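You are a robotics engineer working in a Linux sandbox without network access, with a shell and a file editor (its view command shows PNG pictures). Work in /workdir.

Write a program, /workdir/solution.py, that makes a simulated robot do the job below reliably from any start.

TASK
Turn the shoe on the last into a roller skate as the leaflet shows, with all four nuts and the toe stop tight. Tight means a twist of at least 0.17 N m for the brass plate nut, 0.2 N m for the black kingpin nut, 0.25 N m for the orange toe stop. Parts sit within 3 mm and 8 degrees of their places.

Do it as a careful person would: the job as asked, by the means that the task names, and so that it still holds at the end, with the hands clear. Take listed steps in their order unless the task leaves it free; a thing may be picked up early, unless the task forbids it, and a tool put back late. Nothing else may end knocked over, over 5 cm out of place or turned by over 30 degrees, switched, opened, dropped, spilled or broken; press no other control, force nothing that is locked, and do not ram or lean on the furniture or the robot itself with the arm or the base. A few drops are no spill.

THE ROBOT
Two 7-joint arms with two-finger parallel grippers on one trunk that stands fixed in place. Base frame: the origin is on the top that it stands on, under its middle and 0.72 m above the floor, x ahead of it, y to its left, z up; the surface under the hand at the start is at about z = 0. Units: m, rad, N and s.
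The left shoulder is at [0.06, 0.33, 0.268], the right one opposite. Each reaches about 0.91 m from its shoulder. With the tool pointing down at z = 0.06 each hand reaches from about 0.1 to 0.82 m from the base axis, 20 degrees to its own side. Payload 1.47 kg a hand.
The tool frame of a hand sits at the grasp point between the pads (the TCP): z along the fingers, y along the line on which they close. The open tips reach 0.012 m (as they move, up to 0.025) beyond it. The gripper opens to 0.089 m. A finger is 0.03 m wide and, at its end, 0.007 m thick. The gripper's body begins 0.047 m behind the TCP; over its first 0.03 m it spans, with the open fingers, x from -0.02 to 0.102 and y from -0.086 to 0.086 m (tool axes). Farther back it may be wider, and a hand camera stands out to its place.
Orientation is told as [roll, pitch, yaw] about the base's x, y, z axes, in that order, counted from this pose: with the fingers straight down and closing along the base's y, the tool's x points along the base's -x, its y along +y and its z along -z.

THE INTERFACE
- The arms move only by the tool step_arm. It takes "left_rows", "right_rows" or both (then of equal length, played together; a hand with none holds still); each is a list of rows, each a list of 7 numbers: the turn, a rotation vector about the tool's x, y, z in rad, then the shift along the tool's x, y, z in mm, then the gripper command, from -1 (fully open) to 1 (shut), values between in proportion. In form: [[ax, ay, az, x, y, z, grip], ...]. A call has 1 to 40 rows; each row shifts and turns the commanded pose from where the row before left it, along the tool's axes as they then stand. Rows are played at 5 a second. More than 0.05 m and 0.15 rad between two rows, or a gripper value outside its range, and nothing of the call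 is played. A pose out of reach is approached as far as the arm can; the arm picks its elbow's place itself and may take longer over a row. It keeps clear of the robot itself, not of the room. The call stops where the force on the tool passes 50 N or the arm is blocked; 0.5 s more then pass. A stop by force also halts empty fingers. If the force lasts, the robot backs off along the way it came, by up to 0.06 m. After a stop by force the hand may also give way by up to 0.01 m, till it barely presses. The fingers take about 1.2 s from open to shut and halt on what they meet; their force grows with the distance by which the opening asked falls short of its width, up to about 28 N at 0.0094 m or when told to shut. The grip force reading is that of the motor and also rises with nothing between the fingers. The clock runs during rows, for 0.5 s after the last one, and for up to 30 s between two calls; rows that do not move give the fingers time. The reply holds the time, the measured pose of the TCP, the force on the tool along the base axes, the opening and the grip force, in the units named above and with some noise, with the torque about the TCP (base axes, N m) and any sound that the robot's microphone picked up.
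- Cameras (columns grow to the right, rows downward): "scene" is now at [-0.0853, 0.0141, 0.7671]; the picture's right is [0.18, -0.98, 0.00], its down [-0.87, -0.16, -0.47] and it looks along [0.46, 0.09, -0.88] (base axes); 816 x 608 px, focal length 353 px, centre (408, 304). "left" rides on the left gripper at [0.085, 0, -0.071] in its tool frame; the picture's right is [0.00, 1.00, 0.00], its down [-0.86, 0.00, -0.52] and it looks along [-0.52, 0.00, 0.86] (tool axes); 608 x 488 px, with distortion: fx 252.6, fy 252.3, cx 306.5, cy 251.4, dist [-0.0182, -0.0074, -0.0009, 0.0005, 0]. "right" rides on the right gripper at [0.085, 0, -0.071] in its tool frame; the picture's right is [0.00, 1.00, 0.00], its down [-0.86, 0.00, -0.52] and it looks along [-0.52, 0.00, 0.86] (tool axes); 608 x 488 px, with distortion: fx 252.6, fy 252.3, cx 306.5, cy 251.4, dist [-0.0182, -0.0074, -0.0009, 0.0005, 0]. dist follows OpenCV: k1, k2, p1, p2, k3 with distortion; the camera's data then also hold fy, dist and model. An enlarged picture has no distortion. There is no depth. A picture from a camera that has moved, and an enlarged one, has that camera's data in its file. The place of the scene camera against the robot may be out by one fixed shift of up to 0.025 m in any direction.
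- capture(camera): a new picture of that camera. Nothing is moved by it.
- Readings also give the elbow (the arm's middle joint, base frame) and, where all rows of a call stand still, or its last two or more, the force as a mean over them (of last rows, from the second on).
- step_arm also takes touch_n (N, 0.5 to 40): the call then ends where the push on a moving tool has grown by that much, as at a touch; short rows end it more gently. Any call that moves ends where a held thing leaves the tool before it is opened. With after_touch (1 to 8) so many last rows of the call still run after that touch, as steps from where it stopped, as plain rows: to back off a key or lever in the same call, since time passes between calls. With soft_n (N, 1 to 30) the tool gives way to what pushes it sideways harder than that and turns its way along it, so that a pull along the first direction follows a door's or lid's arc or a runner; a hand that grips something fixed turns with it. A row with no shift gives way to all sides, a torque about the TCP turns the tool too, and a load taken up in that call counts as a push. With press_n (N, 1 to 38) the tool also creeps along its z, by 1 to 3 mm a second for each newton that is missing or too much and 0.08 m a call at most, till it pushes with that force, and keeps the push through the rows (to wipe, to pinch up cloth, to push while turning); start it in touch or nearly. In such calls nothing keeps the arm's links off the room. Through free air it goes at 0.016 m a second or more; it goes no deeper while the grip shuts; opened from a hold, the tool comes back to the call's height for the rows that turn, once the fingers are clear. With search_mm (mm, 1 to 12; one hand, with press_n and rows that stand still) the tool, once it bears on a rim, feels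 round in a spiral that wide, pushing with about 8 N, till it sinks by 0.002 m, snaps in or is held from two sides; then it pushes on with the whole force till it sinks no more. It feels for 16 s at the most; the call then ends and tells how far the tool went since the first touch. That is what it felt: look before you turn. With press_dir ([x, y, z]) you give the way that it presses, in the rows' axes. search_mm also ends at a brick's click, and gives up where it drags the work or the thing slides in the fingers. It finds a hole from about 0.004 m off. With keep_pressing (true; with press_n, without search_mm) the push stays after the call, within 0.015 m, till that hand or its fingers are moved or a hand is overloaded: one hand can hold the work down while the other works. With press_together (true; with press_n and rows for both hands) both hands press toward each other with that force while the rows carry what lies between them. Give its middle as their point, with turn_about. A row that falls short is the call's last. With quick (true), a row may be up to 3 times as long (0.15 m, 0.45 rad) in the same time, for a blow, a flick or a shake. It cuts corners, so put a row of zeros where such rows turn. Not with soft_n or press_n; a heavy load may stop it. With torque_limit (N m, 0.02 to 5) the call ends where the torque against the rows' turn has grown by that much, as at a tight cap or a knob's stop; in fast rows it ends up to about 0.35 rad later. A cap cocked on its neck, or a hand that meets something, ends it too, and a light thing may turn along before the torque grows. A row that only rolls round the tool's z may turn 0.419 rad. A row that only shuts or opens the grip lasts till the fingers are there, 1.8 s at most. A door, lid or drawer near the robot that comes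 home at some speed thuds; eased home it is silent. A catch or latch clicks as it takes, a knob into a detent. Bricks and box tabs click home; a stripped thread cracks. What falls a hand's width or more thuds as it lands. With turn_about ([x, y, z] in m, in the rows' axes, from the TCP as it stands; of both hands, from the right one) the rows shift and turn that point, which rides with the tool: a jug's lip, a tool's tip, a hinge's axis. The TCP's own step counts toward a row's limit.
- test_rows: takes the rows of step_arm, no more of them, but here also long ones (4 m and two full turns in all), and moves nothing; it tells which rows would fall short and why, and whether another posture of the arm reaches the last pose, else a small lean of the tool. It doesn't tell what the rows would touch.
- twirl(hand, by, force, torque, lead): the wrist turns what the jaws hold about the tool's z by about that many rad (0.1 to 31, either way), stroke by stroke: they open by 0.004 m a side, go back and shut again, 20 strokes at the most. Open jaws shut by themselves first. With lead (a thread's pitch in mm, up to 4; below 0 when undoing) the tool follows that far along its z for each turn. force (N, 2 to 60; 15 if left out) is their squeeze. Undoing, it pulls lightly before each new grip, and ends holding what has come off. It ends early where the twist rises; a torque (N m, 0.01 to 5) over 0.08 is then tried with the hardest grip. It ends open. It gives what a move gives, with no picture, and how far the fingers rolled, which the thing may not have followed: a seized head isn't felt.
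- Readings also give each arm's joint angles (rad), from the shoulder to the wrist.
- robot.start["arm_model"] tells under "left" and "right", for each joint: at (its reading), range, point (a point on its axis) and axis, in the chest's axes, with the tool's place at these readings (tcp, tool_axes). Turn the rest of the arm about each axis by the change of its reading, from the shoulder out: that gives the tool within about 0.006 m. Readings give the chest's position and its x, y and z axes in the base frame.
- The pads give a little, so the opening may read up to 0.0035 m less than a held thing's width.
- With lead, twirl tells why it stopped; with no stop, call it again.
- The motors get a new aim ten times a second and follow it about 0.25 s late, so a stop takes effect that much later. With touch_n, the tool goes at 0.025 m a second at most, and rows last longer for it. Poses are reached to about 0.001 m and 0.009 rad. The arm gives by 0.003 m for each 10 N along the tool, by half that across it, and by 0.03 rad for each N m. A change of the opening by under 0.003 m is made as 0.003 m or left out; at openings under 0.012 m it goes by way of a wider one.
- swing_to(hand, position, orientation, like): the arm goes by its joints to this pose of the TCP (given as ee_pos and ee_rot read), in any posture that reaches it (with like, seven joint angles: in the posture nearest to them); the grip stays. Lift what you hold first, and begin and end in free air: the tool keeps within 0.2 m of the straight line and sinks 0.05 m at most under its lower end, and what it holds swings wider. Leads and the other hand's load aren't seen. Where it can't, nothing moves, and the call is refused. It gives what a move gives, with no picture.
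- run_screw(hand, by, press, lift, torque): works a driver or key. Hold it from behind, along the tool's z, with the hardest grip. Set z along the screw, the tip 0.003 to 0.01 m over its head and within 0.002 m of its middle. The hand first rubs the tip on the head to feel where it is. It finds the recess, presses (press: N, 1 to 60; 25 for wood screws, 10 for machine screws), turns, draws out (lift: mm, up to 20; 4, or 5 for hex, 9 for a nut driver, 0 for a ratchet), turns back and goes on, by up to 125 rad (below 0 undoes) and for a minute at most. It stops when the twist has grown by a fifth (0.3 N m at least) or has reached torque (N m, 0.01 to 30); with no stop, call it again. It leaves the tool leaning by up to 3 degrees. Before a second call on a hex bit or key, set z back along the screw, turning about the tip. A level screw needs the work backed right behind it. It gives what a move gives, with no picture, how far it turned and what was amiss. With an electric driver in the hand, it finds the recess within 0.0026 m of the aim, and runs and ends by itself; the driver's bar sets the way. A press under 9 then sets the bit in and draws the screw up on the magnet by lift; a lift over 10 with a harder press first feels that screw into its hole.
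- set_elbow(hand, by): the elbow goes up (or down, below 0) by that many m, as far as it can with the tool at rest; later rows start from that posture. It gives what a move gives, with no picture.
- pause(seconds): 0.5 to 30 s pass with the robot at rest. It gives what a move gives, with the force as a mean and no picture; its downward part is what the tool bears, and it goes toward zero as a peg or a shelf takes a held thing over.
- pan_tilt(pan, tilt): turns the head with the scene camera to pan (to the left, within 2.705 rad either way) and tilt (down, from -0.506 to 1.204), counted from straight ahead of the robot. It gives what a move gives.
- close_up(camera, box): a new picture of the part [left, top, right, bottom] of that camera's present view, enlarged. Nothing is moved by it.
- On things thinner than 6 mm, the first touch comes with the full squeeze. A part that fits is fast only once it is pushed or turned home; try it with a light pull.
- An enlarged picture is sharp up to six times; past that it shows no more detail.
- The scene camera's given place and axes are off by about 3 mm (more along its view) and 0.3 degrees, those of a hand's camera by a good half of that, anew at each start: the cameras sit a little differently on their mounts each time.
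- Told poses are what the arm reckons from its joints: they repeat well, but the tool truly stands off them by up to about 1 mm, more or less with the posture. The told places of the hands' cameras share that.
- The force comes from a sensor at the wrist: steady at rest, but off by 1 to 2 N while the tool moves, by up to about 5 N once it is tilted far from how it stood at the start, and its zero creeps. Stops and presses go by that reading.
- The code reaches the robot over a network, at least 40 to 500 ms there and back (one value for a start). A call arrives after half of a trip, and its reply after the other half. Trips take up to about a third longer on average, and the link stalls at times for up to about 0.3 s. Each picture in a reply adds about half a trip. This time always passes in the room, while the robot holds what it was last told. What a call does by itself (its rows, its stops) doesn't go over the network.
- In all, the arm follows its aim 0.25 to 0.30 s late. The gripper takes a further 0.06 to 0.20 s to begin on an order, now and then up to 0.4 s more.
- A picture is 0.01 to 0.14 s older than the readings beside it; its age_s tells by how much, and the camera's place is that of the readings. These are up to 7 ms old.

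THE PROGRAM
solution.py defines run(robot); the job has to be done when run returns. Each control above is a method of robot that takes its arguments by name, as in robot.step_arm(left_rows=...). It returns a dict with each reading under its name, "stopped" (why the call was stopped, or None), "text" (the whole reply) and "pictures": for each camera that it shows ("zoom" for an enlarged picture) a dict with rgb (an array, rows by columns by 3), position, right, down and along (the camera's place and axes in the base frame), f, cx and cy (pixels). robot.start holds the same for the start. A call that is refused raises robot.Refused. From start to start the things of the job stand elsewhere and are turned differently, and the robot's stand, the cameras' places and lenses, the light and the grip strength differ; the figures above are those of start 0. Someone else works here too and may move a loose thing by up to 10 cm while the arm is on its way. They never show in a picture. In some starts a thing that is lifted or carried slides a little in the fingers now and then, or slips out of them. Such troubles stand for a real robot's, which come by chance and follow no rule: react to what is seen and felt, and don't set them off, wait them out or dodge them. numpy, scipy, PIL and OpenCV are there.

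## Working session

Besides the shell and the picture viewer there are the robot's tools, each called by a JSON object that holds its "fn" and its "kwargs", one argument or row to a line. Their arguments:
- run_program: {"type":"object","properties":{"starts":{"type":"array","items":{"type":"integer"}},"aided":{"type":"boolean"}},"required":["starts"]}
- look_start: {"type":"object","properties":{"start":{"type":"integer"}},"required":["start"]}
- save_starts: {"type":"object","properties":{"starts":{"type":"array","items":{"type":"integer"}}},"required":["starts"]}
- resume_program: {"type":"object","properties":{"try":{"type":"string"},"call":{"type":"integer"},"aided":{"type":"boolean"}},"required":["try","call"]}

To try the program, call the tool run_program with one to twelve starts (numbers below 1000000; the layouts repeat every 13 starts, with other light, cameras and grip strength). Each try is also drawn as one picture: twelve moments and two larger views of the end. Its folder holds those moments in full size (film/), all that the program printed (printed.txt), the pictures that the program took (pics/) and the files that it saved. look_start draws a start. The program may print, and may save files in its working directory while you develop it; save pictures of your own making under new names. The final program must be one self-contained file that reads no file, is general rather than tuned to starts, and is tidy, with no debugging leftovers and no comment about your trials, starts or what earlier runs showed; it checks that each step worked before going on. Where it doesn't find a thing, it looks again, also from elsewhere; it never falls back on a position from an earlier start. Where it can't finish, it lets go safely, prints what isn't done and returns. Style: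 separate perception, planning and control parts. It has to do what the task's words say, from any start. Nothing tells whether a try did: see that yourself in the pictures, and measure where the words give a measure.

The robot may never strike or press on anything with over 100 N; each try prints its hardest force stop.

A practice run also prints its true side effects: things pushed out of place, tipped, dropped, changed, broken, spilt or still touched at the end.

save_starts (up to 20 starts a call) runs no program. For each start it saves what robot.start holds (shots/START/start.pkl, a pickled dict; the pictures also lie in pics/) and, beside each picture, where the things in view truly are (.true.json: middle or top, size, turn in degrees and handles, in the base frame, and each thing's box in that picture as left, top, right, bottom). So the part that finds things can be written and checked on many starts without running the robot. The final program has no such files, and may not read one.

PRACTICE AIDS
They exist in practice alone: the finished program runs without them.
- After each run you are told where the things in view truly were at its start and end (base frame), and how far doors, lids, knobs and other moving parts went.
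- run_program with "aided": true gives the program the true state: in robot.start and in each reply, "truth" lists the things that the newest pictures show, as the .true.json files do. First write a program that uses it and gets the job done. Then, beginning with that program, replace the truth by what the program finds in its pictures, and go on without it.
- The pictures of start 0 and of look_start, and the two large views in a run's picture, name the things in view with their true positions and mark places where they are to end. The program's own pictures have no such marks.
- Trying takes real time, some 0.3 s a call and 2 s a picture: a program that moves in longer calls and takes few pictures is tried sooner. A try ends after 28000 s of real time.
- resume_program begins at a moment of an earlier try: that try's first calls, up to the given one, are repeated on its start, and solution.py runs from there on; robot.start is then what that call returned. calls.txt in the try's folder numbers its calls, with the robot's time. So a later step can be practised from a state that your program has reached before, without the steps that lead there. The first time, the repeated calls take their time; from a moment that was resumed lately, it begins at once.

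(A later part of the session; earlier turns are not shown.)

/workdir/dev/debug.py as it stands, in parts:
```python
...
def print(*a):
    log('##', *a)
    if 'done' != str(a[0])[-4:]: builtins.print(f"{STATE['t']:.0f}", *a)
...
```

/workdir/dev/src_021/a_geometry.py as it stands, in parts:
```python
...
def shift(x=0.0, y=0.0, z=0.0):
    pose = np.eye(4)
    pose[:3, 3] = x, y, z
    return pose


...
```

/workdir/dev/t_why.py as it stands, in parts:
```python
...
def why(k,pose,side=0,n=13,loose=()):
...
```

{"fn": "run_program", "kwargs": {
  "starts": [89,90,91,92,93,94,95,96,97,98,99,100]
}}

```text
start 89: the program ran to its end; ended at 1420 s after 751 calls; force stops 0; side effects: none; picture: runs/021_start89/film.png
truly, at the start (base frame, m): blue skate plate middle [0.412, 0.003, 0.049], turned 90.0 degrees; red truck cushion middle [0.196, 0.307, 0.017], turned 35.0 degrees; skate truck middle [0.217, -0.189, 0.035], turned -88.0 degrees; white truck cushion middle [0.275, 0.438, 0.011], turned 0.0 degrees; cushion retainer middle [0.287, 0.319, 0.021], turned 90.0 degrees; red truck cushion middle [0.456, 0.272, 0.017], turned 19.0 degrees; skate truck middle [0.284, -0.284, 0.035], turned -75.0 degrees; white truck cushion middle [0.341, 0.192, 0.017], turned 145.0 degrees; cushion retainer middle [0.287, 0.381, 0.021], turned 90.0 degrees; green toe spacer middle [0.452, -0.367, 0.016], turned 43.0 degrees; brass plate nut middle [0.205, 0.246, 0.017], turned -174.0 degrees; black kingpin nut middle [0.353, 0.238, 0.017], turned 141.0 degrees; brass plate nut middle [0.195, 0.204, 0.017], turned 168.0 degrees; black kingpin nut middle [0.284, 0.188, 0.017], turned -131.0 degrees; orange toe stop middle [0.381, -0.419, 0.027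], turned -99.0 degrees; skate shoe middle [0.267, 0.0, 0.09], turned 90.0 degrees
truly, at the end (base frame, m): blue skate plate middle [0.266, 0.009, 0.179], turned 90.0 degrees; red truck cushion middle [0.266, -0.073, 0.168], turned 92.0 degrees; skate truck middle [0.266, 0.063, 0.186], turned 89.0 degrees; white truck cushion middle [0.266, -0.073, 0.185], turned 50.0 degrees; cushion retainer middle [0.266, 0.044, 0.194], turned 176.0 degrees; red truck cushion middle [0.266, 0.044, 0.168], turned 18.0 degrees; skate truck middle [0.265, -0.091, 0.186], turned -90.0 degrees; white truck cushion middle [0.266, 0.044, 0.185], turned -56.0 degrees; cushion retainer middle [0.265, -0.073, 0.194], turned 178.0 degrees; green toe spacer middle [0.266, 0.115, 0.161], turned 53.0 degrees; brass plate nut middle [0.266, 0.006, 0.162], turned 166.0 degrees; black kingpin nut middle [0.266, 0.044, 0.203], turned 135.0 degrees; brass plate nut middle [0.266, -0.036, 0.162], turned 173.0 degrees; black kingpin nut middle [0.265, -0.072, 0.203], turned -138.0 degrees; orange toe stop middle [0.266, 0.116, 0.182], turned -111.0 degrees
plate: done
brass nut at the heel: the jaws did not get the brass nut
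brass nut at the heel: the brass nut left the fingers
brass nut at the heel: done
brass nut at the toe: done
red cushion at the heel: done
red cushion at the toe: done
truck at the heel: done
truck at the toe: done
white cushion at the heel: done
white cushion at the toe: done
retainer at the heel: done
retainer at the toe: done
black nut at the heel: done
black nut at the toe: done
green spacer: done
toe stop: done

start 90: the program ran to its end; ended at 1338 s after 679 calls; force stops 0; side effects: none; picture: runs/021_start90/film.png
truly, at the start (base frame, m): blue skate plate middle [0.412, 0.053, 0.049], turned 90.0 degrees; red truck cushion middle [0.36, 0.029, 0.017], turned -32.0 degrees; skate truck middle [0.222, -0.208, 0.035], turned -125.0 degrees; white truck cushion middle [0.464, 0.433, 0.017], turned -76.0 degrees; cushion retainer middle [0.287, 0.369, 0.021], turned 90.0 degrees; red truck cushion middle [0.253, 0.248, 0.017], turned 138.0 degrees; skate truck middle [0.415, -0.395, 0.025], turned 90.0 degrees; white truck cushion middle [0.197, 0.323, 0.017], turned -169.0 degrees; cushion retainer middle [0.287, 0.431, 0.021], turned 90.0 degrees; green toe spacer middle [0.465, -0.089, 0.016], turned 48.0 degrees; brass plate nut middle [0.22, 0.443, 0.017], turned -48.0 degrees; black kingpin nut middle [0.35, 0.414, 0.017], turned -87.0 degrees; brass plate nut middle [0.371, 0.315, 0.017], turned -81.0 degrees; black kingpin nut middle [0.199, 0.236, 0.017], turned -132.0 degrees; orange toe stop middle [0.461, -0.261, 0.027], turned -93.0 degrees; skate shoe middle [0.267, 0.05, 0.09], turned 90.0 degrees
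truly, at the end (base frame, m): blue skate plate middle [0.269, 0.056, 0.179], turned 90.0 degrees; red truck cushion middle [0.27, -0.025, 0.168], turned -125.0 degrees; skate truck middle [0.269, 0.11, 0.186], turned 91.0 degrees; white truck cushion middle [0.269, 0.091, 0.185], turned -80.0 degrees; cushion retainer middle [0.269, -0.024, 0.194], turned 179.0 degrees; red truck cushion middle [0.268, 0.092, 0.168], turned 149.0 degrees; skate truck middle [0.269, -0.043, 0.186], turned -90.0 degrees; white truck cushion middle [0.269, -0.024, 0.185], turned 125.0 degrees; cushion retainer middle [0.269, 0.091, 0.194], turned -3.0 degrees; green toe spacer middle [0.269, 0.164, 0.161], turned 18.0 degrees; brass plate nut middle [0.269, 0.055, 0.162], turned -44.0 degrees; black kingpin nut middle [0.269, -0.025, 0.203], turned -110.0 degrees; brass plate nut middle [0.269, 0.013, 0.162], turned -66.0 degrees; black kingpin nut middle [0.269, 0.091, 0.203], turned -141.0 degrees; orange toe stop middle [0.269, 0.163, 0.182], turned -105.0 degrees
plate: done
brass nut at the heel: done
brass nut at the toe: done
red cushion at the heel: done
red cushion at the toe: done
truck at the heel: done
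truck at the toe: done
white cushion at the heel: done
white cushion at the toe: done
retainer at the heel: done
retainer at the toe: done
black nut at the heel: done
black nut at the toe: done
green spacer: done
toe stop: done

start 91: the program ran to its end; ended at 1459 s after 824 calls; force stops 0; side effects: none; picture: runs/021_start91/film.png
truly, at the start (base frame, m): blue skate plate middle [0.412, 0.053, 0.049], turned 90.0 degrees; red truck cushion middle [0.221, 0.477, 0.012], turned -29.0 degrees; skate truck middle [0.369, -0.18, 0.035], turned 179.0 degrees; white truck cushion middle [0.347, 0.223, 0.017], turned -102.0 degrees; cushion retainer middle [0.287, 0.369, 0.021], turned 90.0 degrees; red truck cushion middle [0.346, 0.457, 0.017], turned 14.0 degrees; skate truck middle [0.438, -0.351, 0.033], turned -87.0 degrees; white truck cushion middle [0.36, 0.132, 0.017], turned -119.0 degrees; cushion retainer middle [0.287, 0.431, 0.021], turned 90.0 degrees; green toe spacer middle [0.454, -0.178, 0.016], turned 37.0 degrees; brass plate nut middle [0.221, 0.366, 0.017], turned -152.0 degrees; black kingpin nut middle [0.285, 0.313, 0.017], turned -151.0 degrees; brass plate nut middle [0.175, 0.22, 0.017], turned -104.0 degrees; black kingpin nut middle [0.28, 0.228, 0.017], turned -38.0 degrees; orange toe stop middle [0.24, -0.265, 0.027], turned 165.0 degrees; skate shoe middle [0.267, 0.05, 0.09], turned 90.0 degrees
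truly, at the end (base frame, m): blue skate plate middle [0.268, 0.055, 0.179], turned 90.0 degrees; red truck cushion middle [0.269, 0.091, 0.168], turned -148.0 degrees; skate truck middle [0.268, 0.11, 0.186], turned 89.0 degrees; white truck cushion middle [0.268, -0.026, 0.185], turned 154.0 degrees; cushion retainer middle [0.268, -0.026, 0.194], turned -1.0 degrees; red truck cushion middle [0.268, -0.025, 0.168], turned -3.0 degrees; skate truck middle [0.267, -0.044, 0.186], turned -90.0 degrees; white truck cushion middle [0.269, 0.09, 0.185], turned -29.0 degrees; cushion retainer middle [0.268, 0.091, 0.194], turned 6.0 degrees; green toe spacer middle [0.268, 0.162, 0.161], turned 17.0 degrees; brass plate nut middle [0.268, 0.012, 0.162], turned -133.0 degrees; black kingpin nut middle [0.268, -0.026, 0.203], turned -156.0 degrees; brass plate nut middle [0.268, 0.054, 0.162], turned -116.0 degrees; black kingpin nut middle [0.268, 0.09, 0.203], turned -57.0 degrees; orange toe stop middle [0.268, 0.162, 0.182], turned 153.0 degrees
plate: the plate left the fingers
plate: the plate is no longer where it was seen
plate: done
brass nut at the heel: done
brass nut at the toe: done
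red cushion at the heel: done
red cushion at the toe: the red cushion left the fingers
red cushion at the toe: the fingers met something on their way to the red cushion
red cushion at the toe: done
truck at the heel: done
truck at the toe: done
white cushion at the heel: done
white cushion at the toe: done
retainer at the heel: done
retainer at the toe: done
black nut at the heel: done
black nut at the toe: done
green spacer: done
toe stop: done

start 92: the program ran to its end; ended at 1252 s after 697 calls; force stops 0; side effects: none; picture: runs/021_start92/film.png
truly, at the start (base frame, m): blue skate plate middle [0.412, 0.053, 0.049], turned 90.0 degrees; red truck cushion middle [0.332, 0.435, 0.017], turned -45.0 degrees; skate truck middle [0.201, -0.201, 0.035], turned 10.0 degrees; white truck cushion middle [0.474, 0.014, 0.012], turned -125.0 degrees; cushion retainer middle [0.287, 0.369, 0.021], turned 90.0 degrees; red truck cushion middle [0.477, 0.36, 0.011], turned 82.0 degrees; skate truck middle [0.269, -0.357, 0.038], turned -65.0 degrees; white truck cushion middle [0.181, 0.292, 0.017], turned 139.0 degrees; cushion retainer middle [0.287, 0.431, 0.021], turned 90.0 degrees; green toe spacer middle [0.455, -0.201, 0.016], turned 135.0 degrees; brass plate nut middle [0.36, 0.18, 0.017], turned -64.0 degrees; black kingpin nut middle [0.474, 0.238, 0.013], turned 90.0 degrees; brass plate nut middle [0.364, 0.297, 0.017], turned -96.0 degrees; black kingpin nut middle [0.18, 0.238, 0.017], turned -19.0 degrees; orange toe stop middle [0.388, -0.34, 0.027], turned -66.0 degrees; skate shoe middle [0.267, 0.05, 0.09], turned 90.0 degrees
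truly, at the end (base frame, m): blue skate plate middle [0.268, 0.055, 0.179], turned 90.0 degrees; red truck cushion middle [0.268, -0.025, 0.168], turned -122.0 degrees; skate truck middle [0.269, -0.044, 0.186], turned -90.0 degrees; white truck cushion middle [0.268, 0.09, 0.185], turned -45.0 degrees; cushion retainer middle [0.268, 0.09, 0.194], turned 178.0 degrees; red truck cushion middle [0.268, 0.091, 0.168], turned 154.0 degrees; skate truck middle [0.267, 0.109, 0.186], turned 90.0 degrees; white truck cushion middle [0.268, -0.025, 0.185], turned 80.0 degrees; cushion retainer middle [0.268, -0.025, 0.194], turned -180.0 degrees; green toe spacer middle [0.267, 0.162, 0.161], turned 123.0 degrees; brass plate nut middle [0.267, 0.054, 0.162], turned -120.0 degrees; black kingpin nut middle [0.268, 0.09, 0.203], turned 81.0 degrees; brass plate nut middle [0.267, 0.012, 0.162], turned -104.0 degrees; black kingpin nut middle [0.268, -0.026, 0.203], turned -26.0 degrees; orange toe stop middle [0.267, 0.162, 0.182], turned -88.0 degrees
plate: done
brass nut at the heel: done
brass nut at the toe: done
red cushion at the heel: done
red cushion at the toe: done
truck at the heel: done
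truck at the toe: done
white cushion at the heel: done
white cushion at the toe: done
retainer at the heel: done
retainer at the toe: done
black nut at the heel: done
black nut at the toe: done
green spacer: done
toe stop: the jaws did not get the toe stop
toe stop: the toe stop is no longer where it was seen
toe stop: done

start 93: the program ran to its end; ended at 1881 s after 1585 calls; force stops 0; side effects: none; picture: runs/021_start93/film.png
truly, at the start (base frame, m): blue skate plate middle [0.412, 0.053, 0.049], turned 90.0 degrees; red truck cushion middle [0.203, 0.292, 0.017], turned 139.0 degrees; skate truck middle [0.272, -0.181, 0.038], turned 90.0 degrees; white truck cushion middle [0.459, 0.281, 0.017], turned 137.0 degrees; cushion retainer middle [0.287, 0.369, 0.021], turned 90.0 degrees; red truck cushion middle [0.24, 0.396, 0.017], turned 64.0 degrees; skate truck middle [0.298, -0.359, 0.034], turned 91.0 degrees; white truck cushion middle [0.332, 0.369, 0.017], turned 19.0 degrees; cushion retainer middle [0.287, 0.431, 0.021], turned 90.0 degrees; green toe spacer middle [0.184, -0.127, 0.016], turned 84.0 degrees; brass plate nut middle [0.364, 0.484, 0.01], turned 179.0 degrees; black kingpin nut middle [0.385, 0.23, 0.017], turned 37.0 degrees; brass plate nut middle [0.431, 0.406, 0.017], turned -152.0 degrees; black kingpin nut middle [0.442, 0.349, 0.017], turned -121.0 degrees; orange toe stop middle [0.42, -0.362, 0.027], turned -30.0 degrees; skate shoe middle [0.267, 0.05, 0.09], turned 90.0 degrees
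truly, at the end (base frame, m): blue skate plate middle [0.288, -0.157, 0.085], turned 81.0 degrees; red truck cushion middle [0.203, 0.292, 0.017], turned 139.0 degrees; skate truck middle [0.272, -0.181, 0.038], turned 90.0 degrees; white truck cushion middle [0.459, 0.281, 0.017], turned 137.0 degrees; cushion retainer middle [0.287, 0.369, 0.021], turned 90.0 degrees; red truck cushion middle [0.24, 0.396, 0.017], turned 64.0 degrees; skate truck middle [0.298, -0.359, 0.034], turned 91.0 degrees; white truck cushion middle [0.332, 0.369, 0.017], turned 19.0 degrees; cushion retainer middle [0.287, 0.431, 0.021], turned 90.0 degrees; green toe spacer middle [0.184, -0.127, 0.016], turned 84.0 degrees; brass plate nut middle [0.364, 0.484, 0.01], turned 179.0 degrees; black kingpin nut middle [0.385, 0.23, 0.017], turned 37.0 degrees; brass plate nut middle [0.431, 0.406, 0.017], turned -152.0 degrees; black kingpin nut middle [0.442, 0.349, 0.017], turned -121.0 degrees; orange toe stop middle [0.42, -0.362, 0.027], turned -30.0 degrees
plate: the plate left the fingers
plate: no plate is to be found
plate: no plate is to be found
plate: the plate is no longer where it was seen
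plate: the plate is no longer where it was seen
plate: no plate is to be found
Stopped: the plate could not be fitted.
Not done: plate, brass nut at the heel, brass nut at the toe, red cushion at the heel, red cushion at the toe, truck at the heel, truck at the toe, white cushion at the heel, white cushion at the toe, retainer at the heel, retainer at the toe, black nut at the heel, black nut at the toe, green spacer, toe stop.

start 94: the program ran to its end; ended at 1225 s after 684 calls; force stops 0; side effects: none; picture: runs/021_start94/film.png
truly, at the start (base frame, m): blue skate plate middle [0.412, 0.053, 0.049], turned 90.0 degrees; red truck cushion middle [0.231, 0.384, 0.017], turned 168.0 degrees; skate truck middle [0.314, -0.264, 0.035], turned 11.0 degrees; white truck cushion middle [0.415, 0.449, 0.017], turned -154.0 degrees; cushion retainer middle [0.287, 0.369, 0.021], turned 90.0 degrees; red truck cushion middle [0.464, 0.175, 0.017], turned -41.0 degrees; skate truck middle [0.222, -0.313, 0.035], turned 174.0 degrees; white truck cushion middle [0.434, 0.226, 0.017], turned -105.0 degrees; cushion retainer middle [0.287, 0.431, 0.021], turned 90.0 degrees; green toe spacer middle [0.211, -0.216, 0.016], turned -35.0 degrees; brass plate nut middle [0.36, 0.347, 0.017], turned 76.0 degrees; black kingpin nut middle [0.176, 0.311, 0.017], turned -5.0 degrees; brass plate nut middle [0.463, -0.033, 0.017], turned -171.0 degrees; black kingpin nut middle [0.402, 0.372, 0.017], turned -161.0 degrees; orange toe stop middle [0.296, -0.156, 0.027], turned 86.0 degrees; skate shoe middle [0.267, 0.05, 0.09], turned 90.0 degrees
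truly, at the end (base frame, m): blue skate plate middle [0.268, 0.055, 0.179], turned 91.0 degrees; red truck cushion middle [0.268, -0.026, 0.168], turned -141.0 degrees; skate truck middle [0.27, -0.045, 0.186], turned -90.0 degrees; white truck cushion middle [0.27, -0.026, 0.185], turned 100.0 degrees; cushion retainer middle [0.266, 0.09, 0.194], turned 179.0 degrees; red truck cushion middle [0.266, 0.09, 0.168], turned -123.0 degrees; skate truck middle [0.267, 0.108, 0.186], turned 90.0 degrees; white truck cushion middle [0.267, 0.09, 0.185], turned -40.0 degrees; cushion retainer middle [0.269, -0.027, 0.194], turned 180.0 degrees; green toe spacer middle [0.266, 0.161, 0.161], turned -6.0 degrees; brass plate nut middle [0.268, 0.054, 0.162], turned 36.0 degrees; black kingpin nut middle [0.269, -0.026, 0.203], turned -12.0 degrees; brass plate nut middle [0.268, 0.012, 0.162], turned -117.0 degrees; black kingpin nut middle [0.267, 0.09, 0.203], turned -169.0 degrees; orange toe stop middle [0.266, 0.162, 0.182], turned 90.0 degrees
plate: done
brass nut at the heel: done
brass nut at the toe: done
red cushion at the heel: done
red cushion at the toe: done
truck at the heel: done
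truck at the toe: done
white cushion at the heel: done
white cushion at the toe: the jaws did not get the white cushion
white cushion at the toe: the white cushion is no longer where it was seen
white cushion at the toe: done
retainer at the heel: done
retainer at the toe: done
black nut at the heel: done
black nut at the toe: done
green spacer: done
toe stop: done

start 95: the program ran to its end; ended at 2519 s after 1565 calls; force stops 0; side effects: none; picture: runs/021_start95/film.png
truly, at the start (base frame, m): blue skate plate middle [0.412, 0.053, 0.049], turned 90.0 degrees; red truck cushion middle [0.364, 0.195, 0.017], turned -160.0 degrees; skate truck middle [0.205, -0.18, 0.035], turned 139.0 degrees; white truck cushion middle [0.331, 0.3, 0.017], turned -46.0 degrees; cushion retainer middle [0.287, 0.369, 0.021], turned 90.0 degrees; red truck cushion middle [0.463, 0.16, 0.017], turned -174.0 degrees; skate truck middle [0.335, -0.381, 0.031], turned 117.0 degrees; white truck cushion middle [0.213, 0.251, 0.017], turned 51.0 degrees; cushion retainer middle [0.287, 0.431, 0.021], turned 90.0 degrees; green toe spacer middle [0.303, -0.241, 0.016], turned 133.0 degrees; brass plate nut middle [0.183, 0.322, 0.017], turned 24.0 degrees; black kingpin nut middle [0.373, 0.401, 0.017], turned 7.0 degrees; brass plate nut middle [0.228, 0.307, 0.017], turned 118.0 degrees; black kingpin nut middle [0.396, 0.468, 0.017], turned -110.0 degrees; orange toe stop middle [0.442, -0.287, 0.027], turned 62.0 degrees; skate shoe middle [0.267, 0.05, 0.09], turned 90.0 degrees
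truly, at the end (base frame, m): blue skate plate middle [0.266, 0.059, 0.179], turned 90.0 degrees; red truck cushion middle [0.265, 0.094, 0.169], turned -94.0 degrees; skate truck middle [0.265, 0.112, 0.187], turned 92.0 degrees; white truck cushion middle [0.266, -0.023, 0.186], turned -61.0 degrees; cushion retainer middle [0.287, 0.369, 0.021], turned 90.0 degrees; red truck cushion middle [0.266, -0.023, 0.169], turned -112.0 degrees; skate truck middle [0.266, -0.041, 0.187], turned -89.0 degrees; white truck cushion middle [0.229, 0.168, 0.017], turned 55.0 degrees; green toe spacer middle [0.303, -0.241, 0.016], turned 133.0 degrees; brass plate nut middle [0.266, 0.014, 0.162], turned -16.0 degrees; black kingpin nut middle [0.373, 0.401, 0.017], turned 7.0 degrees; brass plate nut middle [0.266, 0.056, 0.162], turned 158.0 degrees; black kingpin nut middle [0.396, 0.468, 0.017], turned -110.0 degrees; orange toe stop middle [0.442, -0.287, 0.027], turned 62.0 degrees
plate: the plate left the fingers
plate: done
brass nut at the heel: done
brass nut at the toe: done
red cushion at the heel: done
red cushion at the toe: done
truck at the heel: done
truck at the toe: done
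white cushion at the heel: done
white cushion at the toe: the jaws did not get the white cushion
white cushion at the toe: the white cushion is no longer where it was seen
white cushion at the toe: there is no way to take the white cushion
white cushion at the toe: there is no way to take the white cushion
white cushion at the toe: there is no way to take the white cushion
white cushion at the toe: there is no way to take the white cushion
white cushion at the toe: there is no way to take the white cushion
white cushion at the toe: there is no way to take the white cushion
white cushion at the toe: there is no way to take the white cushion
Stopped: the white cushion at the toe could not be fitted.
Not done: white cushion at the toe, retainer at the heel, retainer at the toe, black nut at the heel, black nut at the toe, green spacer, toe stop.

start 96: the program ran to its end; ended at 1177 s after 677 calls; force stops 0; side effects: none; picture: runs/021_start96/film.png
truly, at the start (base frame, m): blue skate plate middle [0.412, 0.053, 0.049], turned 90.0 degrees; red truck cushion middle [0.484, 0.393, 0.011], turned 85.0 degrees; skate truck middle [0.258, -0.171, 0.035], turned -45.0 degrees; white truck cushion middle [0.175, 0.102, 0.017], turned -7.0 degrees; cushion retainer middle [0.287, 0.369, 0.021], turned 90.0 degrees; red truck cushion middle [0.235, 0.478, 0.012], turned -112.0 degrees; skate truck middle [0.355, -0.399, 0.025], turned 92.0 degrees; white truck cushion middle [0.371, 0.258, 0.017], turned -6.0 degrees; cushion retainer middle [0.287, 0.431, 0.021], turned 90.0 degrees; green toe spacer middle [0.378, -0.154, 0.016], turned 128.0 degrees; brass plate nut middle [0.477, 0.074, 0.011], turned -100.0 degrees; black kingpin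 nut middle [0.264, 0.319, 0.017], turned 77.0 degrees; brass plate nut middle [0.426, 0.456, 0.017], turned 7.0 degrees; black kingpin nut middle [0.431, 0.228, 0.017], turned 18.0 degrees; orange toe stop middle [0.215, -0.321, 0.027], turned 149.0 degrees; skate shoe middle [0.267, 0.05, 0.09], turned 90.0 degrees
truly, at the end (base frame, m): blue skate plate middle [0.264, 0.057, 0.179], turned 91.0 degrees; red truck cushion middle [0.264, -0.025, 0.168], turned 58.0 degrees; skate truck middle [0.264, 0.111, 0.186], turned 91.0 degrees; white truck cushion middle [0.265, 0.091, 0.185], turned 89.0 degrees; cushion retainer middle [0.265, -0.024, 0.194], turned -3.0 degrees; red truck cushion middle [0.264, 0.092, 0.168], turned -104.0 degrees; skate truck middle [0.265, -0.043, 0.186], turned -90.0 degrees; white truck cushion middle [0.264, -0.024, 0.185], turned 8.0 degrees; cushion retainer middle [0.265, 0.092, 0.194], turned -3.0 degrees; green toe spacer middle [0.263, 0.163, 0.161], turned 126.0 degrees; brass plate nut middle [0.265, 0.013, 0.162], turned -141.0 degrees; black kingpin nut middle [0.264, 0.092, 0.203], turned 72.0 degrees; brass plate nut middle [0.265, 0.055, 0.162], turned -3.0 degrees; black kingpin nut middle [0.265, -0.024, 0.203], turned 12.0 degrees; orange toe stop middle [0.263, 0.164, 0.182], turned 123.0 degrees
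plate: done
brass nut at the heel: done
brass nut at the toe: the jaws did not get the brass nut
brass nut at the toe: the brass nut is no longer where it was seen
brass nut at the toe: done
red cushion at the heel: done
red cushion at the toe: done
truck at the heel: done
truck at the toe: done
white cushion at the heel: done
white cushion at the toe: done
retainer at the heel: done
retainer at the toe: done
black nut at the heel: done
black nut at the toe: done
green spacer: done
toe stop: done

start 97: the program ran to its end; ended at 1223 s after 607 calls; force stops 0; side effects: none; picture: runs/021_start97/film.png
truly, at the start (base frame, m): blue skate plate middle [0.412, 0.053, 0.049], turned 90.0 degrees; red truck cushion middle [0.385, 0.422, 0.017], turned -156.0 degrees; skate truck middle [0.272, -0.181, 0.038], turned 90.0 degrees; white truck cushion middle [0.458, 0.289, 0.017], turned -169.0 degrees; cushion retainer middle [0.287, 0.369, 0.021], turned 90.0 degrees; red truck cushion middle [0.367, 0.153, 0.017], turned 177.0 degrees; skate truck middle [0.257, -0.403, 0.027], turned 106.0 degrees; white truck cushion middle [0.294, 0.236, 0.017], turned 63.0 degrees; cushion retainer middle [0.287, 0.431, 0.021], turned 90.0 degrees; green toe spacer middle [0.452, -0.336, 0.016], turned 87.0 degrees; brass plate nut middle [0.384, 0.292, 0.017], turned -60.0 degrees; black kingpin nut middle [0.196, 0.361, 0.017], turned -107.0 degrees; brass plate nut middle [0.428, 0.391, 0.017], turned 164.0 degrees; black kingpin nut middle [0.2, 0.46, 0.017], turned 94.0 degrees; orange toe stop middle [0.388, -0.346, 0.027], turned 109.0 degrees; skate shoe middle [0.267, 0.05, 0.09], turned 90.0 degrees
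truly, at the end (base frame, m): blue skate plate middle [0.267, 0.057, 0.179], turned 90.0 degrees; red truck cushion middle [0.267, -0.025, 0.168], turned -170.0 degrees; skate truck middle [0.267, -0.044, 0.186], turned -90.0 degrees; white truck cushion middle [0.266, 0.092, 0.185], turned -167.0 degrees; cushion retainer middle [0.267, -0.025, 0.194], turned -1.0 degrees; red truck cushion middle [0.266, 0.092, 0.168], turned 124.0 degrees; skate truck middle [0.266, 0.111, 0.186], turned 90.0 degrees; white truck cushion middle [0.267, -0.024, 0.185], turned -56.0 degrees; cushion retainer middle [0.266, 0.092, 0.194], turned -2.0 degrees; green toe spacer middle [0.267, 0.164, 0.161], turned 89.0 degrees; brass plate nut middle [0.266, 0.055, 0.162], turned -38.0 degrees; black kingpin nut middle [0.267, 0.092, 0.203], turned -114.0 degrees; brass plate nut middle [0.266, 0.013, 0.162], turned 156.0 degrees; black kingpin nut middle [0.267, -0.024, 0.203], turned 81.0 degrees; orange toe stop middle [0.266, 0.164, 0.182], turned 99.0 degrees
plate: done
brass nut at the heel: done
brass nut at the toe: done
red cushion at the heel: done
red cushion at the toe: done
truck at the heel: done
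truck at the toe: done
white cushion at the heel: done
white cushion at the toe: done
retainer at the heel: done
retainer at the toe: done
black nut at the heel: done
black nut at the toe: done
green spacer: done
toe stop: done

start 98: the program ran to its end; ended at 1326 s after 629 calls; force stops 0; side effects: none; picture: runs/021_start98/film.png
truly, at the start (base frame, m): blue skate plate middle [0.412, 0.053, 0.049], turned 90.0 degrees; red truck cushion middle [0.407, 0.468, 0.017], turned 80.0 degrees; skate truck middle [0.23, -0.335, 0.036], turned -93.0 degrees; white truck cushion middle [0.403, 0.27, 0.017], turned -134.0 degrees; cushion retainer middle [0.287, 0.369, 0.021], turned 90.0 degrees; red truck cushion middle [0.241, 0.434, 0.017], turned 77.0 degrees; skate truck middle [0.4, -0.377, 0.032], turned 112.0 degrees; white truck cushion middle [0.198, 0.277, 0.017], turned 29.0 degrees; cushion retainer middle [0.287, 0.431, 0.021], turned 90.0 degrees; green toe spacer middle [0.308, -0.141, 0.016], turned 101.0 degrees; brass plate nut middle [0.456, 0.18, 0.017], turned 92.0 degrees; black kingpin nut middle [0.458, 0.413, 0.017], turned -122.0 degrees; brass plate nut middle [0.172, 0.195, 0.017], turned -104.0 degrees; black kingpin nut middle [0.315, 0.266, 0.017], turned -126.0 degrees; orange toe stop middle [0.381, -0.236, 0.027], turned 118.0 degrees; skate shoe middle [0.267, 0.05, 0.09], turned 90.0 degrees
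truly, at the end (base frame, m): blue skate plate middle [0.269, 0.057, 0.179], turned 90.0 degrees; red truck cushion middle [0.269, 0.093, 0.168], turned 70.0 degrees; skate truck middle [0.271, -0.043, 0.186], turned -90.0 degrees; white truck cushion middle [0.268, 0.092, 0.185], turned -130.0 degrees; cushion retainer middle [0.27, 0.093, 0.194], turned 169.0 degrees; red truck cushion middle [0.271, -0.024, 0.168], turned 153.0 degrees; skate truck middle [0.269, 0.111, 0.186], turned 90.0 degrees; white truck cushion middle [0.271, -0.024, 0.185], turned 128.0 degrees; cushion retainer middle [0.271, -0.024, 0.194], turned 161.0 degrees; green toe spacer middle [0.269, 0.165, 0.161], turned 117.0 degrees; brass plate nut middle [0.269, 0.013, 0.162], turned 88.0 degrees; black kingpin nut middle [0.27, -0.024, 0.203], turned -128.0 degrees; brass plate nut middle [0.269, 0.055, 0.162], turned -88.0 degrees; black kingpin nut middle [0.269, 0.092, 0.203], turned -132.0 degrees; orange toe stop middle [0.269, 0.164, 0.182], turned 93.0 degrees
plate: done
brass nut at the heel: done
brass nut at the toe: done
red cushion at the heel: done
red cushion at the toe: done
truck at the heel: done
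truck at the toe: done
white cushion at the heel: done
white cushion at the toe: done
retainer at the heel: done
retainer at the toe: done
black nut at the heel: done
black nut at the toe: done
green spacer: done
toe stop: done

start 99: the program ran to its end; ended at 1436 s after 718 calls; force stops 0; side effects: none; picture: runs/021_start99/film.png
truly, at the start (base frame, m): blue skate plate middle [0.412, 0.053, 0.049], turned 90.0 degrees; red truck cushion middle [0.173, -0.043, 0.017], turned 35.0 degrees; skate truck middle [0.327, -0.143, 0.035], turned -105.0 degrees; white truck cushion middle [0.262, 0.304, 0.017], turned 14.0 degrees; cushion retainer middle [0.287, 0.369, 0.021], turned 90.0 degrees; red truck cushion middle [0.248, 0.397, 0.017], turned 76.0 degrees; skate truck middle [0.379, -0.32, 0.035], turned -27.0 degrees; white truck cushion middle [0.222, 0.468, 0.017], turned -151.0 degrees; cushion retainer middle [0.287, 0.431, 0.021], turned 90.0 degrees; green toe spacer middle [0.279, -0.269, 0.016], turned -135.0 degrees; brass plate nut middle [0.451, 0.386, 0.017], turned -73.0 degrees; black kingpin nut middle [0.177, 0.261, 0.017], turned 26.0 degrees; brass plate nut middle [0.176, 0.154, 0.017], turned 12.0 degrees; black kingpin nut middle [0.478, 0.209, 0.012], turned -90.0 degrees; orange toe stop middle [0.241, -0.436, 0.016], turned 135.0 degrees; skate shoe middle [0.267, 0.05, 0.09], turned 90.0 degrees
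truly, at the end (base frame, m): blue skate plate middle [0.265, 0.055, 0.179], turned 92.0 degrees; red truck cushion middle [0.264, 0.089, 0.168], turned 113.0 degrees; skate truck middle [0.269, -0.046, 0.186], turned -89.0 degrees; white truck cushion middle [0.264, 0.09, 0.185], turned -83.0 degrees; cushion retainer middle [0.268, -0.026, 0.194], turned -62.0 degrees; red truck cushion middle [0.268, -0.027, 0.168], turned -1.0 degrees; skate truck middle [0.263, 0.108, 0.186], turned 90.0 degrees; white truck cushion middle [0.268, -0.026, 0.185], turned 150.0 degrees; cushion retainer middle [0.264, 0.09, 0.194], turned -170.0 degrees; green toe spacer middle [0.261, 0.162, 0.161], turned -149.0 degrees; brass plate nut middle [0.266, 0.053, 0.162], turned -53.0 degrees; black kingpin nut middle [0.268, -0.026, 0.203], turned 23.0 degrees; brass plate nut middle [0.266, 0.011, 0.162], turned 3.0 degrees; black kingpin nut middle [0.264, 0.09, 0.203], turned -57.0 degrees; orange toe stop middle [0.261, 0.162, 0.182], turned 74.0 degrees
plate: done
brass nut at the heel: done
brass nut at the toe: done
red cushion at the heel: done
red cushion at the toe: done
truck at the heel: done
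truck at the toe: done
white cushion at the heel: done
white cushion at the toe: done
retainer at the heel: done
retainer at the toe: done
black nut at the heel: done
black nut at the toe: done
green spacer: done
toe stop: done

start 100: the program ran to its end; ended at 1510 s after 742 calls; force stops 0; side effects: none; picture: runs/021_start100/film.png
truly, at the start (base frame, m): blue skate plate middle [0.412, 0.053, 0.049], turned 90.0 degrees; red truck cushion middle [0.337, 0.432, 0.017], turned 79.0 degrees; skate truck middle [0.207, -0.207, 0.035], turned -133.0 degrees; white truck cushion middle [0.461, 0.31, 0.017], turned -166.0 degrees; cushion retainer middle [0.287, 0.369, 0.021], turned 90.0 degrees; red truck cushion middle [0.284, 0.305, 0.017], turned -31.0 degrees; skate truck middle [0.316, -0.332, 0.035], turned 1.0 degrees; white truck cushion middle [0.182, 0.231, 0.017], turned -22.0 degrees; cushion retainer middle [0.287, 0.431, 0.021], turned 90.0 degrees; green toe spacer middle [0.241, -0.321, 0.016], turned -156.0 degrees; brass plate nut middle [0.304, 0.232, 0.017], turned 35.0 degrees; black kingpin nut middle [0.211, 0.421, 0.017], turned 61.0 degrees; brass plate nut middle [0.477, 0.141, 0.011], turned -169.0 degrees; black kingpin nut middle [0.216, 0.302, 0.017], turned -97.0 degrees; orange toe stop middle [0.347, -0.161, 0.027], turned 90.0 degrees; skate shoe middle [0.267, 0.05, 0.09], turned 90.0 degrees
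truly, at the end (base frame, m): blue skate plate middle [0.267, 0.059, 0.179], turned 90.0 degrees; red truck cushion middle [0.267, 0.094, 0.168], turned 139.0 degrees; skate truck middle [0.267, 0.113, 0.186], turned 89.0 degrees; white truck cushion middle [0.267, -0.023, 0.185], turned -164.0 degrees; cushion retainer middle [0.267, 0.094, 0.194], turned 178.0 degrees; red truck cushion middle [0.267, -0.022, 0.168], turned -49.0 degrees; skate truck middle [0.266, -0.041, 0.186], turned -90.0 degrees; white truck cushion middle [0.267, 0.093, 0.185], turned 127.0 degrees; green toe spacer middle [0.268, 0.165, 0.161], turned 118.0 degrees; brass plate nut middle [0.267, 0.014, 0.162], turned 27.0 degrees; black kingpin nut middle [0.267, 0.094, 0.203], turned 52.0 degrees; brass plate nut middle [0.267, 0.056, 0.162], turned -156.0 degrees; black kingpin nut middle [0.266, -0.022, 0.203], turned -13.0 degrees; orange toe stop middle [0.267, 0.166, 0.182], turned 89.0 degrees
plate: done
brass nut at the heel: done
brass nut at the toe: done
red cushion at the heel: done
red cushion at the toe: the red cushion left the fingers
red cushion at the toe: the left arm was stopped on its way
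red cushion at the toe: done
truck at the heel: done
truck at the toe: done
white cushion at the heel: done
white cushion at the toe: done
retainer at the heel: done
retainer at the toe: done
black nut at the heel: done
black nut at the toe: done
green spacer: the green spacer left the fingers
green spacer: done
toe stop: done
```

View /workdir/runs/021_start93/film.png

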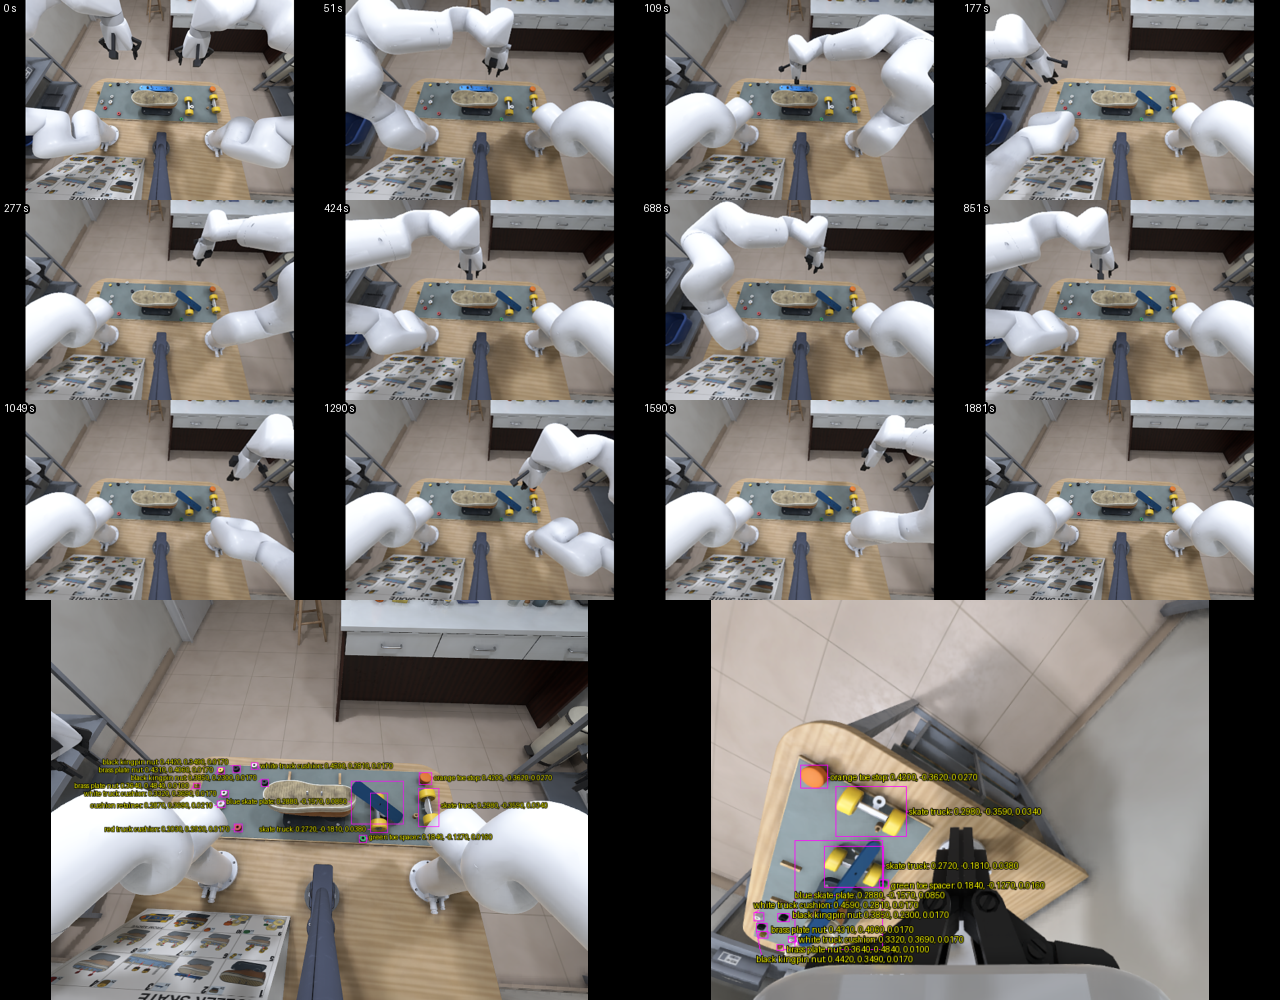

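```bash
cd /workdir; ls runs/021_start93 runs/021_start93/film; ls runs/021_start93/pics | wc -l; head -c 1500 runs/021_start93/calls.txt; cd dev; cat > t_w95.py <<'EOF'
from t_why import *
why(8,S.shift(229,168,17)); why(8,S.shift(229,168,17),side=1)
EOF
OMP_NUM_THREADS=1 python3 t_w95.py
```

```text
runs/021_start93:
calls.txt
film
film.png
pics
printed.txt
solution.py

runs/021_start93/film:
00_0s.png
01_51s.png
02_109s.png
03_177s.png
04_277s.png
05_424s.png
06_688s.png
07_851s.png
08_1049s.png
09_1290s.png
10_1590s.png
11_1881s.png
2686
1 4.0 s swing_to
2 5.4 s swing_to
3 5.6 s capture
4 7.3 s swing_to
5 7.4 s close_up
6 10.2 s swing_to
7 10.3 s close_up
8 13.1 s swing_to
9 13.2 s close_up
10 16.0 s swing_to
11 16.1 s close_up
12 17.9 s step_arm
13 21.8 s swing_to
14 24.8 s swing_to
15 24.9 s capture
16 26.9 s swing_to
17 27.0 s close_up
18 29.8 s swing_to
19 29.9 s close_up
20 32.7 s swing_to
21 32.8 s close_up
22 35.6 s swing_to
23 35.8 s close_up
24 37.6 s step_arm
25 39.4 s swing_to
26 39.6 s capture
27 41.0 s close_up
28 41.5 s close_up
29 42.0 s close_up
30 42.5 s close_up
31 43.3 s close_up
32 44.1 s close_up
33 44.3 s close_up
34 45.1 s close_up
35 45.9 s close_up
36 46.7 s close_up
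37 46.9 s close_up
38 49.9 s swing_to
39 50.1 s capture
40 50.8 s close_up
41 54.6 s close_up
42 57.3 s close_up
43 58.5 s close_up
44 59.0 s close_up
45 60.2 s close_up
46 61.0 s close_up
47 61.6 s close_up
48 65.8 s swing_to
49 66.0 s capture
50 67.5 s close_up
51 68.4 s close_up
52 68.9 s close_up
53 73.3 s swing_to
54 73.4 s capture
55 74.9 s close_up
56 76.2 s close_up
57 80.6 s swing_to
58 83.3 s swing_to
59 83.5 s capture
60 84.5 s close_up
61 87.3 s close_up
62 90.3 s close_up
63 91.6 s close_up
64 91.8 s close_up
65 93.6 s step_arm
66 96.5 s swing_to
67 96.6 s capture
68 98.0 s close_up
69 102.4 s step_arm
70 104.2 s swing_to
71 104.4 s close_up
72 109.0 s test_rows
73 110.3 s step_arm
74 112.2 s step_arm
75 113.9 s step_arm
76 115.8 s step_arm
77 117.1 s step_arm
78 118.3 s step_arm
79 120.7 s swing_to
80 122.0 white cushion at the toe [229. 168.  17.] {'gap': 4116, 'height': 5650, 'reach': 12, 'ok': 4} [(np.float64(5.4), np.float64(0.7), 60, [-10.0, 0.0, 24.0], 'let'), (np.float64(5.4), np.float64(0.7), 60, [-10.0, 0.0, 24.0], 'let'), (np.float64(5.1), np.float64(0.7), 60, [-10.0, 0.0, 24.0], 'let')]
white cushion at the toe [229. 168.  17.] {'gap': 4140, 'height': 5650, 'reach': 2} [(np.float64(1.2), np.float64(0.7), 60, [-10.0, 0.0, 24.0], 'let'), (np.float64(1.2), np.float64(0.7), 60, [-10.0, 0.0, 24.0], 'let'), (np.float64(0.0), np.float64(6.2), 0, [10.0, 0.0, 25.0], 'direct')]
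```

```bash
cd /workdir/runs; sed -n 76,90p 021_start93/calls.txt; ls 021_start93/pics | grep png | sed -n 45,75p | tr '\n' ' '; python3 - <<'EOF'
import cv2,glob,numpy as np
def end(n):
    im=cv2.imread(f'021_start{n}/film.png'); return im[600:]
a=cv2.imread(sorted(glob.glob('021_start100/film/*'))[-1]); b=cv2.imread(sorted(glob.glob('021_start95/film/*'))[-1]); c=cv2.imread(sorted(glob.glob('021_start93/film/*'))[-1])
print(a.shape)
def crop(im): 
    h,w=im.shape[:2]; return cv2.resize(im[int(.36*h):int(.66*h),int(.25*w):int(.75*w)],None,fx=3*816/w,fy=3*816/w,interpolation=cv2.INTER_CUBIC)
cv2.imwrite('/workdir/dev/m1.png',np.vstack([crop(a),crop(b),crop(c)]))
EOF
```

```text
76 115.8 s step_arm
77 117.1 s step_arm
78 118.3 s step_arm
79 120.7 s swing_to
80 122.0 s swing_to
81 122.1 s close_up
82 127.3 s swing_to
83 127.4 s close_up
84 130.2 s swing_to
85 130.3 s capture
86 131.0 s close_up
87 135.1 s close_up
88 137.4 s close_up
89 140.2 s close_up
90 143.5 s swing_to
075_zoom.png 076_zoom.png 077_zoom.png 081_right.png 082_zoom.png 086_zoom.png 099_zoom.png 1000_zoom.png 1001_zoom.png 1002_zoom.png 1003_zoom.png 1004_zoom.png 1006_right.png 1007_zoom.png 1008_zoom.png 1009_zoom.png 1010_zoom.png 1011_zoom.png 1012_zoom.png 1014_right.png 1015_zoom.png 1016_zoom.png 1018_right.png 1019_zoom.png 101_zoom.png 1020_zoom.png 1021_zoom.png 1022_zoom.png 1025_left.png 1026_zoom.png 1027_zoom.png (400, 640, 3)
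```

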